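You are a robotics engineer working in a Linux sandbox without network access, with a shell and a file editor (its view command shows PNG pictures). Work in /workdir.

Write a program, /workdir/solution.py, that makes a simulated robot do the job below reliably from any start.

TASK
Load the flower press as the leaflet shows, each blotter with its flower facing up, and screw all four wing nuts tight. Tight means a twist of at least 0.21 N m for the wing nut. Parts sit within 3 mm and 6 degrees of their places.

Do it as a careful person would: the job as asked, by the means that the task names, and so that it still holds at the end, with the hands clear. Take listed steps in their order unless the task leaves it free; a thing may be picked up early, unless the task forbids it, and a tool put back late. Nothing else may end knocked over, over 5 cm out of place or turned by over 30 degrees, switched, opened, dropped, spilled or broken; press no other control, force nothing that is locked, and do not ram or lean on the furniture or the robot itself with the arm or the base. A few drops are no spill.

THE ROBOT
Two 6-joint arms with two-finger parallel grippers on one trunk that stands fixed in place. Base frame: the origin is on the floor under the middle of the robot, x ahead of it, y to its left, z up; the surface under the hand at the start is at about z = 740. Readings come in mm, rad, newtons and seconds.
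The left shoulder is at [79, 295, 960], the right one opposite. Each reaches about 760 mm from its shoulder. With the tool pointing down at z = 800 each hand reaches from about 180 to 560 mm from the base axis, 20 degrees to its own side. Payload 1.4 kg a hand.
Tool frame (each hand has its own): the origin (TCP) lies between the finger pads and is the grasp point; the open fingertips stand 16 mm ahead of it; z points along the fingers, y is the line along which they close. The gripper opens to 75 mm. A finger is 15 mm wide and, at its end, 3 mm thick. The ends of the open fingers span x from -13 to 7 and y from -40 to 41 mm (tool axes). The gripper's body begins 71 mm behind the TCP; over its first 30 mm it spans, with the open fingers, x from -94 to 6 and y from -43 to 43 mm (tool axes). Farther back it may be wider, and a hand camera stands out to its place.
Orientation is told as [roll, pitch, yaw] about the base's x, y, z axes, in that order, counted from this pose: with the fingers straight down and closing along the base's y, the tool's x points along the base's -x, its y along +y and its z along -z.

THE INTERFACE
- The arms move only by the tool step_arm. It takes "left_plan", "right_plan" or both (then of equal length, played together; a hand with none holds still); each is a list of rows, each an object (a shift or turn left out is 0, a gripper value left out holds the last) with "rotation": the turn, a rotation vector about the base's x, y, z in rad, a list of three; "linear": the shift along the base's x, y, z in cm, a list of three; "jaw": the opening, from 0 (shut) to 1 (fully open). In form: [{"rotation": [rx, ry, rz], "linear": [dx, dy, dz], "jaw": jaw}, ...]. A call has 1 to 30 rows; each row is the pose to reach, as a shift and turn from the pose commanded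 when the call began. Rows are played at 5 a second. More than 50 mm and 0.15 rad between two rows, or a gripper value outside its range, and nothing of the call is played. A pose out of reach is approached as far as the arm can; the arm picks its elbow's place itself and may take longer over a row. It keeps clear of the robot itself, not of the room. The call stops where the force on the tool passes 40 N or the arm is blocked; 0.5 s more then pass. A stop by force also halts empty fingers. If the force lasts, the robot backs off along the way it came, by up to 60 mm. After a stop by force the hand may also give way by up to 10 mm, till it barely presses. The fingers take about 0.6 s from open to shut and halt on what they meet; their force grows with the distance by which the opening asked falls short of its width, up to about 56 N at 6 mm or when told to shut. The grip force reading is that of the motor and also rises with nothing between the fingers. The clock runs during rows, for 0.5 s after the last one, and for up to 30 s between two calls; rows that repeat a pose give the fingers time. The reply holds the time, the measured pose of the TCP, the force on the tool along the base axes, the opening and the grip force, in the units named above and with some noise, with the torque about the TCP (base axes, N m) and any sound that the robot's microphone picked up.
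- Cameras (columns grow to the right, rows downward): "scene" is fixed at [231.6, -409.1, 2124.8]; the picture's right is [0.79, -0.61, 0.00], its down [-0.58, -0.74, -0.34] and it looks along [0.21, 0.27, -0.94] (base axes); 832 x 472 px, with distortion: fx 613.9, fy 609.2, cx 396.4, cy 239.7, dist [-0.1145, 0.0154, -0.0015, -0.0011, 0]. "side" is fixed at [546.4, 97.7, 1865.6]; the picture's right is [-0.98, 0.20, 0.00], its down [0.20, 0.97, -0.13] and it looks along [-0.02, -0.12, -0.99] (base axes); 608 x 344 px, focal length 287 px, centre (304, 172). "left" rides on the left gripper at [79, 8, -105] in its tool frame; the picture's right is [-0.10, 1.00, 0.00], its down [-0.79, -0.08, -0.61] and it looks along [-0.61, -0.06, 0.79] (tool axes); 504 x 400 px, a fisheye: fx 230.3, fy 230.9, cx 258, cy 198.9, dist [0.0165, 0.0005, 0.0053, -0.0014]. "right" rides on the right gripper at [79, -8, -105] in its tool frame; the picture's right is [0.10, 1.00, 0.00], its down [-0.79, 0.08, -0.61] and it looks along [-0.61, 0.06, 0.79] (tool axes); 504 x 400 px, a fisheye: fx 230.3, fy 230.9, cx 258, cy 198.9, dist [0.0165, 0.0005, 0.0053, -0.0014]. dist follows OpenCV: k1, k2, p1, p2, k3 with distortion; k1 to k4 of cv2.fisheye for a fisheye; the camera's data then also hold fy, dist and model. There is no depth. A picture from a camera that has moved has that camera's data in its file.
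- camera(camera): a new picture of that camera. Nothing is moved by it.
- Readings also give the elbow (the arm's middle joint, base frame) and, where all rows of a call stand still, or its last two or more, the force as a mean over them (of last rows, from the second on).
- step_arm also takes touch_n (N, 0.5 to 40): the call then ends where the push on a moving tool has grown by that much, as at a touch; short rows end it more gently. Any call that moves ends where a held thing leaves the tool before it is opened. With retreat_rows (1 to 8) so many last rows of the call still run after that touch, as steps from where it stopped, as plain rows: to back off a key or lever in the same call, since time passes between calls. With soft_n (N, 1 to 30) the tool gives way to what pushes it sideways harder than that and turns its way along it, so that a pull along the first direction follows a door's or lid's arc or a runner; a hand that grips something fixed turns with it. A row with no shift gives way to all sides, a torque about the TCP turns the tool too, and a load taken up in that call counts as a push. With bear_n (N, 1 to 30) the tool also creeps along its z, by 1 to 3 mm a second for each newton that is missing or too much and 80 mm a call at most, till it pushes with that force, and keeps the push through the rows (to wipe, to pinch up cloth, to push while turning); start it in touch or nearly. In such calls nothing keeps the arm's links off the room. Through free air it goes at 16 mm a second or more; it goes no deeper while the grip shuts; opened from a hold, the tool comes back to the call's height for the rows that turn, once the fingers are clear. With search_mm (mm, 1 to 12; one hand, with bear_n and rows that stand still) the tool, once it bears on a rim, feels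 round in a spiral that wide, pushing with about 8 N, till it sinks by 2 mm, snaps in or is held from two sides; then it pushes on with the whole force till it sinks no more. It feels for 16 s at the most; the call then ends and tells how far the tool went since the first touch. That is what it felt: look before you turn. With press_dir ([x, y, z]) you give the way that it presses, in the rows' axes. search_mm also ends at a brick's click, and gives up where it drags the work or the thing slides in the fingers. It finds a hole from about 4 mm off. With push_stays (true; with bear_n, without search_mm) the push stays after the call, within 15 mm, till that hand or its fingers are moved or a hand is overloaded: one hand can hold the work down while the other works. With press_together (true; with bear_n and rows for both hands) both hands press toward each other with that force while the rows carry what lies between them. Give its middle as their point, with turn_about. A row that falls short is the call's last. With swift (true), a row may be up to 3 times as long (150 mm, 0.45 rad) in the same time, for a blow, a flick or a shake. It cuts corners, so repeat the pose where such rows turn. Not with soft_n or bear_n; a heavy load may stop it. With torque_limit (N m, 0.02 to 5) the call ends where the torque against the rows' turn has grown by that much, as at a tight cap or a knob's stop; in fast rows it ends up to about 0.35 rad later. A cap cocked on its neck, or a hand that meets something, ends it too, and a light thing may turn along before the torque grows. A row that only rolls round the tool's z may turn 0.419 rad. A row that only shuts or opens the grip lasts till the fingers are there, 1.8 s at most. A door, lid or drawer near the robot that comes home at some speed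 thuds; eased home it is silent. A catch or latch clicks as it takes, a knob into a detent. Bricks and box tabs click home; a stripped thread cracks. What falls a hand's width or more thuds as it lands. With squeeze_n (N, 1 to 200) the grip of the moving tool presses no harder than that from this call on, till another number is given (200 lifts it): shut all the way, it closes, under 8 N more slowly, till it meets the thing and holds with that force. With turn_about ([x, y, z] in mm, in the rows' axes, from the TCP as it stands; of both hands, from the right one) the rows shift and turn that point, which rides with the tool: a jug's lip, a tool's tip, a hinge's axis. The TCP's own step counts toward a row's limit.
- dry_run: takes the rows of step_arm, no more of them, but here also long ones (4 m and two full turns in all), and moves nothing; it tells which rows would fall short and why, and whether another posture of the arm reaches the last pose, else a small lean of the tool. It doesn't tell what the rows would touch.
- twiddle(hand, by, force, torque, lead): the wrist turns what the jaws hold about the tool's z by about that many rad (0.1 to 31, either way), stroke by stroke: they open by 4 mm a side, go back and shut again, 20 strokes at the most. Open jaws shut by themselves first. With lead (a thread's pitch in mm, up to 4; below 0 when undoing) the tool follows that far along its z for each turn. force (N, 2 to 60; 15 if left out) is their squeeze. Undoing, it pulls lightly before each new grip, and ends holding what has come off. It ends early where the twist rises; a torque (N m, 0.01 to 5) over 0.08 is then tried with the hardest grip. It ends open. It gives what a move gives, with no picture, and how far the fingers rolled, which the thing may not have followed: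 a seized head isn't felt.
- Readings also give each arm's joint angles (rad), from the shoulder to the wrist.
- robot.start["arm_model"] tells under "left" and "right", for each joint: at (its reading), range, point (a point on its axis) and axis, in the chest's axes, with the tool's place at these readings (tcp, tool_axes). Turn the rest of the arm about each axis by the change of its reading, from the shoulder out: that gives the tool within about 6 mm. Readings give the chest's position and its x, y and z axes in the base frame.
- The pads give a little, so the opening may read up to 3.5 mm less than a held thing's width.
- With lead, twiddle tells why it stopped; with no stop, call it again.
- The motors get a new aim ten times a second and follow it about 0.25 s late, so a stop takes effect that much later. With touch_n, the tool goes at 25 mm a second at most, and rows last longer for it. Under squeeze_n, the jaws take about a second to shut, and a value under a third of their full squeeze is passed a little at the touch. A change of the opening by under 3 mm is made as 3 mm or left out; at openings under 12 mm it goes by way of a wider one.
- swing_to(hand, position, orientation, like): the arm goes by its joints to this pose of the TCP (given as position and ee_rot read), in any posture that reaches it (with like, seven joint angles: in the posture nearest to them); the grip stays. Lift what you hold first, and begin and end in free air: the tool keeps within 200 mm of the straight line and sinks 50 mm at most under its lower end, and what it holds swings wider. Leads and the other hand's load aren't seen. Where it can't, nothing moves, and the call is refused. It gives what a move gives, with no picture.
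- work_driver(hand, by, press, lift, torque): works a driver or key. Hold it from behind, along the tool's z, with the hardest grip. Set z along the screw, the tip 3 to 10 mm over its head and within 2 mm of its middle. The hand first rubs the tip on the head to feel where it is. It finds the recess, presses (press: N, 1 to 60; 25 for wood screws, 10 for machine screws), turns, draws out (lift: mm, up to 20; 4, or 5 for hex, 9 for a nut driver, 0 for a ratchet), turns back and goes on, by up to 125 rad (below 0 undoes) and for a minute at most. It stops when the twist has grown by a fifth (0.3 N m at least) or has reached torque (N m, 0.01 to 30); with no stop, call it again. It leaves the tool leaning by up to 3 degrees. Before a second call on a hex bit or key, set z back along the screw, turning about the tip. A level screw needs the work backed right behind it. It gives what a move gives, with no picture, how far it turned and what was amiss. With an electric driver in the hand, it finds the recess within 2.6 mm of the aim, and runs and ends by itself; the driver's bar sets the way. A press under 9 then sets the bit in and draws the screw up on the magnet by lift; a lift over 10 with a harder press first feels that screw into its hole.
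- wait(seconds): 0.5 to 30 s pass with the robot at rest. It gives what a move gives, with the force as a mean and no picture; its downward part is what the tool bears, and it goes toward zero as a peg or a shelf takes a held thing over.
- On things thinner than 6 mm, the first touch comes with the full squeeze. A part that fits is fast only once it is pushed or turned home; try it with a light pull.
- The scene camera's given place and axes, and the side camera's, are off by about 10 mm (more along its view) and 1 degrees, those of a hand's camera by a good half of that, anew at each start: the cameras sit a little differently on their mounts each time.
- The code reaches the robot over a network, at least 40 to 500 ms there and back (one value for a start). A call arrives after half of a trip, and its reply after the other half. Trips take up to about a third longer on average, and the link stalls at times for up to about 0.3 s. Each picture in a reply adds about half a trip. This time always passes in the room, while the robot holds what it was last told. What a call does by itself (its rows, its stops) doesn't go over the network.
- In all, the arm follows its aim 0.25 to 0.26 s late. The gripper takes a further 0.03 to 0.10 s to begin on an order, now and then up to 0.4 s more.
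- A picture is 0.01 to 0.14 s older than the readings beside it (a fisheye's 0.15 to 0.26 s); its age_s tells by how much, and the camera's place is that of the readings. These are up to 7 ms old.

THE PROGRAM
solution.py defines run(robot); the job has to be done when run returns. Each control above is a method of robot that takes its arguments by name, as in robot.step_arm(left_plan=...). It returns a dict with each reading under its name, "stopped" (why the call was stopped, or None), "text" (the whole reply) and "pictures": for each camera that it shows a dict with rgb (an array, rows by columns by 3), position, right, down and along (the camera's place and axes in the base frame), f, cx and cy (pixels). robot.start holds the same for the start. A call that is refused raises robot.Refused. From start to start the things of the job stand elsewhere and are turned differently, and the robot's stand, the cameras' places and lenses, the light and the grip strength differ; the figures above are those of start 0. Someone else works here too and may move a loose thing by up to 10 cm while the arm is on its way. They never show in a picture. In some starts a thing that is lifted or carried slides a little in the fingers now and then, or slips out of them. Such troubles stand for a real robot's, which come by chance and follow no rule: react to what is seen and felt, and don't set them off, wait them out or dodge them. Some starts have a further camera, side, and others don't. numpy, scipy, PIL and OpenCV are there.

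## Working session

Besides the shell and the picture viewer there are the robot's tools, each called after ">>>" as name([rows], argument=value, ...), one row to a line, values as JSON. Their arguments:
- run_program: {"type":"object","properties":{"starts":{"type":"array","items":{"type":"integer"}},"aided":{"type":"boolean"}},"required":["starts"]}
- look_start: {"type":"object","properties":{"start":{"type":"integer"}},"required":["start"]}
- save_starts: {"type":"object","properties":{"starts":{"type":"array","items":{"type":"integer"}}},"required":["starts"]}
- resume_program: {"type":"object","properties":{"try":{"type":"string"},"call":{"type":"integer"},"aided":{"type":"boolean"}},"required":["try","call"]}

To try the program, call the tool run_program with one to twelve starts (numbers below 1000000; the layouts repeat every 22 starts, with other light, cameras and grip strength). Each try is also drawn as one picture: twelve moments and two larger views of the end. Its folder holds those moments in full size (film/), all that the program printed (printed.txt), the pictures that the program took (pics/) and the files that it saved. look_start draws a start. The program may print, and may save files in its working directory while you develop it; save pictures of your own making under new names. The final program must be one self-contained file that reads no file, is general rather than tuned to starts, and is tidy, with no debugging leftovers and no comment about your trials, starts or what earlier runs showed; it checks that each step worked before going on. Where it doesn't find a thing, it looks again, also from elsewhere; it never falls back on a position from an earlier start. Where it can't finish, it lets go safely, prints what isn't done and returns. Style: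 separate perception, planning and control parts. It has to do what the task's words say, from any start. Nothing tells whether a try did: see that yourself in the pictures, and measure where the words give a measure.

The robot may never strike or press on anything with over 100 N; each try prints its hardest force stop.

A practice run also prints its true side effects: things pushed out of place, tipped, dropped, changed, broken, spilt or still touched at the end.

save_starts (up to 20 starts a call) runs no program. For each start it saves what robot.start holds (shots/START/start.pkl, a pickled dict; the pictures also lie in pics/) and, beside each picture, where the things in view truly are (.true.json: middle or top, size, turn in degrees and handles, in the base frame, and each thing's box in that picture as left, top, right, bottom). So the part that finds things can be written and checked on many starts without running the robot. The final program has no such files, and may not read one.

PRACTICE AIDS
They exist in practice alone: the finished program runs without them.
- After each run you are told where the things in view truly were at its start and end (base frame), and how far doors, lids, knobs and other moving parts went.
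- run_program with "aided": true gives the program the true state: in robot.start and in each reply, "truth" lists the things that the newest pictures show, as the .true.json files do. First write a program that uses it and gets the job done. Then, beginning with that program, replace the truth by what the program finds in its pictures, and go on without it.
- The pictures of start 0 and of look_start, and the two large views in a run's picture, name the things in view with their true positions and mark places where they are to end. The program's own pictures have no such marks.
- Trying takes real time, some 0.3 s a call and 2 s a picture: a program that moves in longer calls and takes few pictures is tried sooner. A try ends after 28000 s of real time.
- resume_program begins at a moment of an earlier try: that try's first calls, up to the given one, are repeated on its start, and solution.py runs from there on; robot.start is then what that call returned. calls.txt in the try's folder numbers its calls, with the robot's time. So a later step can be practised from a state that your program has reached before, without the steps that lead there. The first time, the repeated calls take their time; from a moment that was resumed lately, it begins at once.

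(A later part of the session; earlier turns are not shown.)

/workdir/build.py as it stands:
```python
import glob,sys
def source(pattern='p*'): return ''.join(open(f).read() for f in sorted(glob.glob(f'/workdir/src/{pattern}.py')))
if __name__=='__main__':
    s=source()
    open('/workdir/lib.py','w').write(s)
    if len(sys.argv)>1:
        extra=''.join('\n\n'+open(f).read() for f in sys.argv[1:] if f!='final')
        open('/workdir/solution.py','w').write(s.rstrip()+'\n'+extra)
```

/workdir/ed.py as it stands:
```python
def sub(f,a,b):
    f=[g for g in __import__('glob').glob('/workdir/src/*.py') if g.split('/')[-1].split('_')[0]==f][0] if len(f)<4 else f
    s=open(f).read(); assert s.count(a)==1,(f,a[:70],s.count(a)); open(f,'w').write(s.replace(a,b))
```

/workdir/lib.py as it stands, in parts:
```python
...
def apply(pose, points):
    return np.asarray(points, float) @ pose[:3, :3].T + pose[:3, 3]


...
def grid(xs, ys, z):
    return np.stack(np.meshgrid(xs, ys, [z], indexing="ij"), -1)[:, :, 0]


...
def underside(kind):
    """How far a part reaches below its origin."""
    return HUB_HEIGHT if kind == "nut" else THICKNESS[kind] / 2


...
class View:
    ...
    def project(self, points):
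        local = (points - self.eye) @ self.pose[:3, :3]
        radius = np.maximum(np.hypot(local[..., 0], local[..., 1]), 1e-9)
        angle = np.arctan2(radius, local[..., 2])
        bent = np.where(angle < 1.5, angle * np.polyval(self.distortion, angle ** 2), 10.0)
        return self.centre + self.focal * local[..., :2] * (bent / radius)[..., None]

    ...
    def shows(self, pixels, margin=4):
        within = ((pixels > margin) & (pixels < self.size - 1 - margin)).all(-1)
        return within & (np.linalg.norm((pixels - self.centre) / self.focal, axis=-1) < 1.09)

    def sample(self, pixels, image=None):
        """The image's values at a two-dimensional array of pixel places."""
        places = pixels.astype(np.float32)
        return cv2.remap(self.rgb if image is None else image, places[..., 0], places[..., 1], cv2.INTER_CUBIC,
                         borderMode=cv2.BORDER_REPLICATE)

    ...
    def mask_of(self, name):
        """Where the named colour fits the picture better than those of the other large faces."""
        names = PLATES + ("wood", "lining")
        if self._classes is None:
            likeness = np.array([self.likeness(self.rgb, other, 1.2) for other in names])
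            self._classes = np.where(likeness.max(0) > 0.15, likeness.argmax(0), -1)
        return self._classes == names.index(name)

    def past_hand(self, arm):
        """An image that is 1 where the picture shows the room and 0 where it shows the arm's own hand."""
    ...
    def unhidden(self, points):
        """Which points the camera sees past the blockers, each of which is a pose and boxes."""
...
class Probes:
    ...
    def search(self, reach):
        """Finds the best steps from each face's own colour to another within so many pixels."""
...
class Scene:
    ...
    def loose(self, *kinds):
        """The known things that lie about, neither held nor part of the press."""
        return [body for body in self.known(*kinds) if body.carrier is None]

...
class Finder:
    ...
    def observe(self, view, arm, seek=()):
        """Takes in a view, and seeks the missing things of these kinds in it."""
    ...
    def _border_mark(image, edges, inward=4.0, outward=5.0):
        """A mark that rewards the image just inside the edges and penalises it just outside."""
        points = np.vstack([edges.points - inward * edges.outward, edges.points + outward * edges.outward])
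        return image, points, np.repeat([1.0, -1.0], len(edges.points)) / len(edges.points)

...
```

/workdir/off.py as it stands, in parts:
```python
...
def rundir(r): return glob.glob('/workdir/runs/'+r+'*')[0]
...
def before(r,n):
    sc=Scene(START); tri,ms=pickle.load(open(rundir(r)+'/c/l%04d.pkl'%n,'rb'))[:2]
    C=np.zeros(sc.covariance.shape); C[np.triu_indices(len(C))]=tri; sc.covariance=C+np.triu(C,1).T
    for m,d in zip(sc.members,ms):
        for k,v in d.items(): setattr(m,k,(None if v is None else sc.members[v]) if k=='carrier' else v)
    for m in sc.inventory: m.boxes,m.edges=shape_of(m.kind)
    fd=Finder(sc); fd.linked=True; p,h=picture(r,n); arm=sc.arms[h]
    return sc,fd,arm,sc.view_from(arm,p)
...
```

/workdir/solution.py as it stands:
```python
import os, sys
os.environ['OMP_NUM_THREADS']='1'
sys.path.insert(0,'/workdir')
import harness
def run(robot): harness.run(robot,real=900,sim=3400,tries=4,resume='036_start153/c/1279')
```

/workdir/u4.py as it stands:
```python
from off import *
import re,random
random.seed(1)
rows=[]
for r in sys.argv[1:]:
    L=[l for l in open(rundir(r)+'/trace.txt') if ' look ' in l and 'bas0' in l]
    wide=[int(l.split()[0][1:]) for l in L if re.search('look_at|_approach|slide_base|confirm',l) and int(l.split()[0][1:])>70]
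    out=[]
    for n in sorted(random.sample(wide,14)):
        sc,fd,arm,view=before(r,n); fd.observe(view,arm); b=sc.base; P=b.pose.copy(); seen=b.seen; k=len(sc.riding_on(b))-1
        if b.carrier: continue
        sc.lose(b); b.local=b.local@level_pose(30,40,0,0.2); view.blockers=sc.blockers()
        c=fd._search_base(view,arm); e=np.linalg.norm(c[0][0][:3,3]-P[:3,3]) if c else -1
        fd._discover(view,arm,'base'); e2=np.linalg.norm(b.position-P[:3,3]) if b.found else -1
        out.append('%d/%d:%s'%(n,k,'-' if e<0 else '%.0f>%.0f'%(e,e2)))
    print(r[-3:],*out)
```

View /workdir/v/a.png

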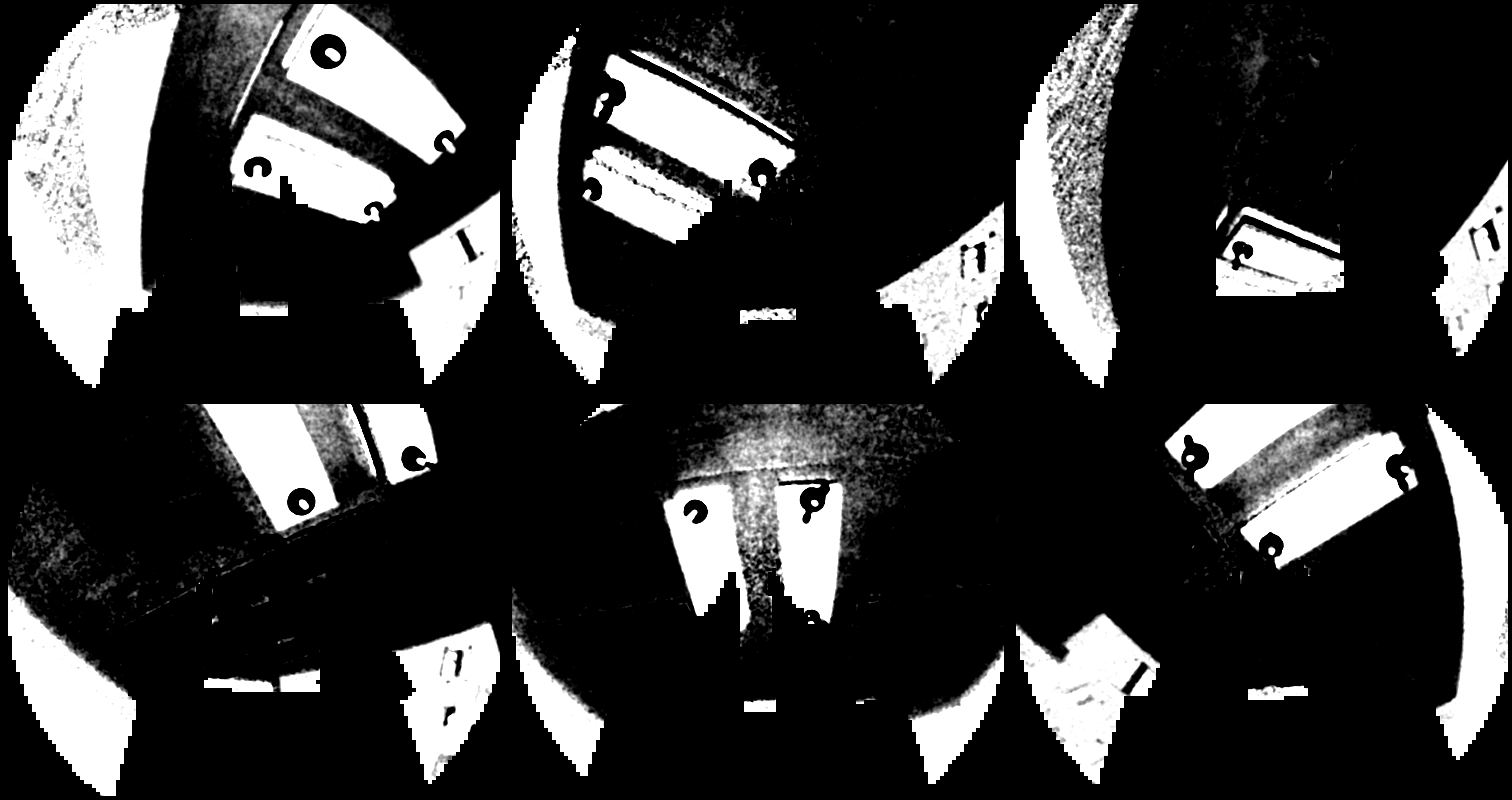

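```bash
cd /workdir && cat > /tmp/e.py <<'E'
import ed
ed.sub('p3b','''            marks.append(self._border_mark(view.mask_of(top.kind) * free / len(tops), edges))
''','''            mask = reddish & ~view.mask_of("felt") if top.kind == "board" else view.mask_of(top.kind)
            marks.append(self._border_mark(mask * view.past_hand(arm) / len(tops), edges))
''')
ed.sub('p3b','''        for top in tops:
''','''        reddish = (logs - np.log(view.table_colour + 12)) @ [1, -2, 1] > 0.09
        for top in tops:
''')
ed.sub('p3b','''np.arange(-0.6, 0.61, 0.03), 0.75)''','''np.arange(-0.6, 0.61, 0.03), 0.75 - 0.02 * len(plates))''')
E
PYTHONPATH=. python /tmp/e.py && python build.py; export OMP_NUM_THREADS=1; (python u4.py 036_start{137,138,139,140,142} > /tmp/a.txt &  python u4.py 036_start{143,144,150,151,153} > /tmp/b.txt; wait); cat /tmp/a.txt /tmp/b.txt
```

```text
137 189/5:1>0 243/7:2>0 268/8:5>0 295/9:3>0 429/14:3>0 459/15:1>0 752/17:- 777/17:- 807/18:5>0 810/18:4>0 955/18:- 1018/18:4>0 1128/18:4>0 1153/18:7>0
138 86/1:2>0 117/2:2>0 254/7:2>0 462/15:1>0 562/16:3>0 678/17:13>0 785/18:2>0 867/18:1>0 915/18:3>0 940/18:2>0 1070/18:4>0 1107/18:2>0 1178/18:5>0
139 85/1:1>0 108/2:3>0 442/13:- 444/13:- 729/17:1>0 828/18:2>0 831/18:4>0 944/18:1>0 984/18:12>0 987/18:13>0 1109/18:2>0 1133/18:1>0 1171/18:3>0
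140 116/2:1>0 243/7:2>0 379/12:6>0 459/15:2>0 560/16:1>0 664/17:10>0 834/18:3>0 874/18:1>0 1013/18:1>0 1085/18:2>0 1109/18:2>0 1122/18:2>0
142 261/8:3>0 397/13:5>0 546/16:4>0 549/16:5>0 646/17:16>0 769/17:- 873/18:0>0 990/18:2>0 1091/18:- 1176/18:3>0 1179/18:- 1196/18:4>0 1268/18:6>0
143 85/0:1>0 142/2:2>0 237/6:2>0 318/9:2>0 367/11:1>0 497/15:2>0 595/15:- 775/16:- 777/16:- 926/17:- 953/18:4>0 1025/18:5>0 1028/18:0>0 1208/18:2>0
144 77/1:1>0 100/2:3>0 233/7:2>0 433/15:4>0 528/16:4>0 623/17:3>0 799/18:2>0 820/18:2>0 934/18:2>0 955/18:3>0 958/18:4>0 980/18:3>0 1003/18:4>0
150 114/2:4>0 416/14:2>0 441/15:2>0 728/17:5>0 730/17:5>0 741/17:- 745/17:- 765/17:- 889/18:1>0 934/18:- 974/18:1>0 1105/18:2>0 1166/18:5>0
151 114/2:3>0 253/7:3>0 378/12:- 451/15:2>0 558/16:5>0 681/17:3>0 780/17:- 828/18:5>0 939/18:2>0 1056/18:3>0 1059/18:3>0 1081/18:2>0 1149/18:5>0
153 281/8:2>0 482/13:1>0 690/16:4>0 693/16:6>0 765/16:0>0 816/17:15>0 895/17:2>0 1038/18:14>0 1067/18:1>0 1100/18:- 1103/18:- 1143/18:3>0 1237/18:4>0 1261/18:4>0
```

```bash
cd /workdir && cat build.py; awk 'length>120' lib.py | wc -l; awk 'length>130' lib.py | wc -l; python - <<'E'
import ast,re
s=open('/workdir/lib.py').read(); t=ast.parse(s)
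names=set()
for n in ast.walk(t):
    if isinstance(n,(ast.FunctionDef,ast.ClassDef)): names.add(n.name)
    if isinstance(n,ast.Name) and isinstance(n.ctx,ast.Store): names.add(n.id)
    if isinstance(n,ast.Attribute) and isinstance(n.ctx,ast.Store): names.add(n.attr)
    if isinstance(n,ast.arg): names.add(n.arg)
print([n for n in names if len(re.findall(r'\b'+n+r'\b',s))<2])
for f in ast.walk(t):
    if isinstance(f,ast.FunctionDef):
        st={n.id for n in ast.walk(f) if isinstance(n,ast.Name) and isinstance(n.ctx,ast.Store)}|{a.arg for a in f.args.args}
        ld={n.id for n in ast.walk(f) if isinstance(n,ast.Name) and isinstance(n.ctx,ast.Load)}
        if st-ld-{'_','self'}: print(f.name,st-ld-{'_','self'})
E
python -m pyflakes lib.py 2>&1 | head -3; sed -n 60,132p src/p0*.py; df -h /workdir | tail -1
```

```text
import glob,sys
def source(pattern='p*'): return ''.join(open(f).read() for f in sorted(glob.glob(f'/workdir/src/{pattern}.py')))
if __name__=='__main__':
    s=source()
    open('/workdir/lib.py','w').write(s)
    if len(sys.argv)>1:
        extra=''.join('\n\n'+open(f).read() for f in sys.argv[1:] if f!='final')
        open('/workdir/solution.py','w').write(s.rstrip()+'\n'+extra)
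55
8
[]
_placements {'score'}
__init__ {'seat'}
python3.13: No module named pyflakes


def shifted(pose, shift):
    return make_pose(pose[:3, 3] + shift, pose[:3, :3])


def raised(pose, height):
    return shifted(pose, UP * height)


def nudged(pose, twist):
    """The pose shifted, and turned about its own origin."""
    return make_pose(pose[:3, 3] + twist[:3], turn(twist[3:]) @ pose[:3, :3])


def swung(pose, pivot, rotation_vector):
    rotation = turn(rotation_vector)
    return make_pose(pivot + rotation @ (pose[:3, 3] - pivot), rotation @ pose[:3, :3])


def twist_between(first, second):
    return np.r_[second[:3, 3] - first[:3, 3], turn_between(first, second)]


def yaw_of(pose):
    return np.arctan2(pose[1, 0], pose[0, 0])


def lean_of(pose):
    """Angle between the pose's z axis and the upward direction."""
    return np.arccos(np.clip(pose[2, 2], -1, 1))


def wrap(angle, period=2 * np.pi):
    return (angle + period / 2) % period - period / 2


def spread(across, height, lean, yaw):
    """Standard deviations of a twist."""
    return np.array([across, across, height, lean, lean, yaw])


def tool_pose(position, yaw=0.0, pitch=0.0, tilt=0.0):
    """A tool whose fingers point down and by the pitch forward, and close along a line that is level but for the tilt."""
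    return make_pose(position, turn(UP * yaw) @ turn([tilt, 0, 0]) @ turn([0, -pitch, 0]) @ TOOL_DOWN)


def grid(xs, ys, z):
    return np.stack(np.meshgrid(xs, ys, [z], indexing="ij"), -1)[:, :, 0]


def box(x, y, z):
    """A box, as its low and its high corner, from its three ranges."""
    return np.sort(np.array([x, y, z], float), axis=1).T


def first_hits(origin, directions, boxes):
    """Distance along each ray to the nearest of the boxes (inf where it meets none)."""
    slowness = 1 / np.where(np.abs(directions) < 1e-9, 1e-9, directions)[:, None]
    low, high = (boxes[:, 0] - origin) * slowness, (boxes[:, 1] - origin) * slowness
    enter, leave = np.minimum(low, high).max(2), np.maximum(low, high).min(2)
    return np.where((enter < leave) & (enter > 0), enter, np.inf).min(1)


def corners(one_box):
    return np.array(list(itertools.product(*one_box.T)))


def fill_outline(image, points, value):
    """Paints the convex outline of points, given as columns and rows, into the image."""
    cv2.fillConvexPoly(image, cv2.convexHull(np.round(np.clip(points, -4000, 4000) * 16).astype(np.int32)), value, shift=4)


/dev/vda        252G  8.6G   73G  11% /
```

```bash
cd /workdir && awk 'length>120 {print FILENAME":"FNR": "$0}' src/p*.py | sed 's/^src\///; s/_[a-z]*\.py//'
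```

```text
p0:103:     """A tool whose fingers point down and by the pitch forward, and close along a line that is level but for the tilt."""
p0:130:     cv2.fillConvexPoly(image, cv2.convexHull(np.round(np.clip(points, -4000, 4000) * 16).astype(np.int32)), value, shift=4)
p1:21: # The table stands between two walls. Hands and joints go so far beyond a tray's middle, or the robot's while that isn't known.
p1:204:         parts = [apply(pose, part) for pose, body in [*((body.pose, body) for body in bodies), *elsewhere] for part in body.parts]
p1:217:             self._widened[within] = cv2.dilate(self.heights, cv2.getStructuringElement(cv2.MORPH_ELLIPSE, (2 * within + 1,) * 2))
p2:70:         return np.exp(-0.5 * ((hue / 0.11) ** 2 + (brightness / np.where(brightness < 0, shade, 0.4)) ** 2) / tolerance ** 2)
p2:104:             near = free & (np.all((origin > hull[0, 0]) & (origin < hull[0, 1])) | (first_hits(origin, local, hull) < reach))
p2:131:         """How large steps in colour are. Round brass, which may be as dark as what lies behind it, the hue counts most."""
p2:177:             guesses = np.linalg.solve(weighted @ motion + np.eye(motion.shape[1]), weighted @ targets[..., None])[..., 0]
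p2:248:         for x, y, sense in ((back, inner + 0 * levels, -side), (FINGER_FRONT + 0 * levels, inner + side * thickness, side)):
p3:10:     EXPECTED = np.array([[0] * 6, [0, 0.6e-3, 1e-3, 5e-3, 2e-3, 0], [-1.7e-3, -0.3e-3, 0.2e-3, 0.2e-3, -0.3e-3, -0.5e-3],
p3:177:         body.freedom = np.maximum(deviations, spread(4, 4, 0.12, 0.08) if isinstance(carrier, Arm) else spread(4, 0, 0, 0.05))
p3:200:         gain = self.covariance @ rows.T @ np.linalg.inv(rows @ self.covariance @ rows.T + np.diag(np.square(deviations)))
p3b:39:             if body.carrier in (None, arm) and body.seen > self.LEAST_SEEN and np.linalg.norm(body.position - view.eye) < 300:
p3b:71:         return self.scene.absorb(view, arm, self.scene.riding_on(body), least_support) >= least_support and self.borne_out(body)
p3b:84:             options += [(swung(body.pose, pinch, arm.pose[:3, 1] * angle), body.freedom / 2) for angle in (-0.8, -0.4, 0.4, 0.8)]
p3b:174:             for pose in self._placements(view, marks, np.arange(-1.56, 1.57, 0.06), 0.85) if (image > 0).sum() > 400 else ():
p3b:188:             if abs(x) < 12 and np.abs(y - PLATE_SEATS_Y).min() < 9 and abs(wrap(yaw_of(pose) - yaw_of(tray.pose), np.pi)) < 0.15:
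p3b:190:         under = grid(np.arange(4, PLATE_LENGTH - 3, 2), np.arange(4, PLATE_WIDTH - 3, 2), 0) - [PLATE_LENGTH / 2, PLATE_WIDTH / 2, 0]
p3b:202:         plates = sorted((body for body in self.scene.riding_on(base) if body.kind in PLATES), key=lambda body: body.local[2, 3])
p3b:213:             marks.append((steel * free, np.vstack([studs, studs + [0, 12, 0], studs - [0, 12, 0]]), np.repeat([2, -1, -1], 4) / 32))
p3b:214:         placements = self._placements(view, marks, yaw_of(base.pose) + np.arange(-0.6, 0.61, 0.03), 0.75 - 0.02 * len(plates))
p3b:227:         found = sorted((result for result in found if result[1] == kind and result[0] > 0.3), key=lambda result: -result[0])
p3b:232:         """An image that is 1 on brass, below 0 on other things, and 0 on the hand, known brass and the yellow flower."""
p3b:234:         return ((1.6 * view.likeness(view.rgb, "brass") - 0.6) * self._unexplained(view, arm, BRASS + ("yellow",))).astype(np.float32)
p3b:237:         """What brass thing lies near the spot and how, from views with their evidence: score, kind, pose, deviations."""
p3b:260:                 matches = cv2.matchTemplate(cv2.copyMakeBorder(patch, *[slack] * 4, cv2.BORDER_CONSTANT), stencil, cv2.TM_CCORR)
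p3b:287:         pegs = [apply(tray.pose, [x, SMALL_PARTS_Y, TRAY_REST]) for tray in self.scene.known("tray") for x in PEGS_X[body.kind]]
p3b:307:         """The ways in which a washer or a nut can rest near the spot: kind, pose and likelihood, which is over 1 on a peg."""
p3b:311:             tilts += [("nut", lean, roll, 0.93) for lean in (0.5, 1.0, 1.3, 1.57, 1.85, 2.13, 2.6) for roll in (-0.7, -0.35, 0, 0.35, 0.7)]
p3b:315:             yield kind, make_pose([*spot[:2], ground - (np.vstack(BRASS_PARTS[kind]) @ rotation[2]).min()], rotation), likelihood
p4:25:         steps += [(kind, level_pose(0, stack * STUD_Y, top + underside(kind), 0)) for kind, stack in zip(layer, (1, -1))]
p4:41:     Below 1 it comes to stand. A nut that can't be brought that far is best laid on its wing tips, as it can't roll there.
p4:71:     """The most upright pose in reach that aims the tool at the point, turned aside by the swing; None if there is none."""
p4:233:     """Level shifts that take the points past everything to where there is more room, each with its merit, the best first."""
p4:245:     """An arm, poses along which its fingertips sweep a hemmed-in part free, and the part's shift; None if there are none."""
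p4:250:     for (merit, shift), arm, yaw, pitch in itertools.product(shifts, scene.arms.values(), np.linspace(-1, 1, 5), pitches):
p4:256:         lifts = [-headroom(others if index else everything, pose, PUSH_OPENING, PUSH_OPENING) for index, pose in enumerate(poses)]
p4:261:             pushes.append((merit + 2 * min(bite, 0.7) - pitch - 0.2 * abs(yaw) - 1.5 * likes(poses[0], tried), arm, poses, shift))
p4:273:     """A grasp with which one hand brings the body to the seat, and the seat turned to suit it; None if there is none."""
p4:305:     relief = Relief([other for other in scene.inventory if other is not body], [(pose, scene.base) for pose in reserved])
p4:311:     tools = [tool_pose(np.zeros(3), *angles) for angles in itertools.product(np.arange(-9, 10) * np.pi / 12, pitches, tilts)]
p4:363:     """The base's poses in reverse but for the first, each shifted clear of the other things, as far as that can be done."""
p5:72:         """Goes straight from command to command, at so many mm and rad a row, and holds still for the arm to come to rest."""
p5:114:         self.lag = np.clip(self.lag + max(1 / self.descents, 0.6) * change, -spread(8, 7, 0.04, 0.04), spread(8, 16, 0.04, 0.04))
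p6:15:         for arm in [arm] if arm else sorted(self.scene.arms.values(), key=lambda other: abs(other.points[0, 1] - point[1])):
p6:52:                 hand = self.look_at((scene.base.position if scene.base.found else lane) - [back, 0, 0], distance, ["base"], arm=arm)
p6:65:         hints = [body.position * [1, 1, 0] + UP * TABLE_Z for body in self.scene.missing(kind) if body in self.finder.found_by]
p6:66:         hints += [apply(tray.pose, [x, SMALL_PARTS_Y, 0]) for tray in self.scene.known("tray") for x in (70, -40) if kind in BRASS]
p6:125:             if np.linalg.norm(change[:3]) > distance or np.linalg.norm(change[3:]) > angle or hand.arm.room(grasp.pose) < 0:
p6:196:             aim = base.pose[:3, :3] @ (0.45 * np.sqrt(max(misses - 1, 0)) * np.array([np.cos(2.4 * misses), np.sin(2.4 * misses), 0]))
p6:227:         scene.reset(body, scene.base.pose @ seat, spread(0.4, 1.0, 0.005, 0.1 if body.kind == "nut" else 0.005), scene.base)
p7:131:             bodies = sorted(scene.loose(kind), key=lambda body: np.linalg.norm(body.position - place) + 150 * lies_over(body))
p7:134:                 scene.reset(bodies[0], make_pose(place, bodies[0].pose[:3, :3]), spread(0.5, 2, 0.005, 0.01), scene.base)
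p7:140:             plan = next(filter(None, (plan_loading(scene, body, seat, self.handler.tried) for body in bodies[:4 if kind in PLATES else 1])), None)
```

```bash
cd /workdir && cat > u6.py <<'E'
from off import *
import re
def motif(view,body):
    points=apply(body.pose,grid(np.arange(-46,47,2.0),np.arange(-16,17,2.0),underside(body.kind)+0.5).reshape(-1,3))
    points=points[view.shows(view.project(points))&view.unhidden(points)]
    logs=np.log(np.maximum(view.sample(view.project(points)[None],cv2.GaussianBlur(view.rgb,(0,0),1.0))[0],0)+12)
    hues=logs-logs.mean(1,keepdims=True)
    return len(points),np.percentile(np.linalg.norm(hues-np.median(hues,0),axis=1),93)
R={}
for r in sys.argv[1:]:
    L=open(rundir(r)+'/trace.txt').read().split('\n')
    for i,l in enumerate(L):
        m=re.search(r'PICK (pink|blue|yellow|purple|felt) (\[.*?\])',l)
        if m:
            n=[int(k.split()[0][1:]) for k in L[i:i+9] if ' look ' in k][0]
            sc,fd,arm,view=before(r,n); fd.observe(view,arm); b=min(sc.loose(m[1]),key=lambda b:np.linalg.norm(b.position-eval(m[2])))
            R.setdefault(m[1],[]).append('%d:%.2f'%motif(view,b))
for k,v in R.items(): print(k,*v)
E
export OMP_NUM_THREADS=1; (python u6.py 036_start{137,138,139,140,142,149} > /tmp/a.txt 2>&1 &  python u6.py 036_start{143,144,150,151,153,152} > /tmp/b.txt 2>&1; wait); cat /tmp/a.txt /tmp/b.txt | tail -12
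```

```text
felt 799:0.05 799:0.05 799:0.05 799:0.05 799:0.05 799:0.06 799:0.05 799:0.05 799:0.06 799:0.06 799:0.05 799:0.06 799:0.08 799:0.08 799:0.06 799:0.06 799:0.05 799:0.05 799:0.05 799:0.05 799:0.04 799:0.04 799:0.03 799:0.04
pink 799:0.35 799:0.40 799:0.38 799:0.35 799:0.36 799:0.37
blue 799:0.35 799:0.41 799:0.40 799:0.36 799:0.38 799:0.41
yellow 799:0.18 799:0.21 799:0.21 799:0.18 799:0.20 799:0.17
purple 799:0.38 799:0.41 799:0.39 799:0.38 799:0.38 799:0.39
felt 799:0.04 799:0.04 799:0.03 799:0.04 799:0.06 799:0.06 799:0.05 799:0.04 799:0.06 799:0.06 799:0.07 799:0.07 799:0.06 799:0.06 799:0.06 799:0.07 799:0.05 799:0.05 799:0.05 799:0.05 799:0.04 799:0.04 799:0.04 799:0.05
pink 799:0.37 799:0.33 799:0.35 799:0.35 799:0.37 799:0.35
blue 799:0.39 799:0.35 799:0.35 799:0.38 799:0.38 799:0.38
yellow 799:0.17 799:0.13 799:0.19 799:0.20 799:0.20 799:0.15
purple 799:0.38 799:0.38 799:0.38 799:0.39 799:0.38 799:0.38
```

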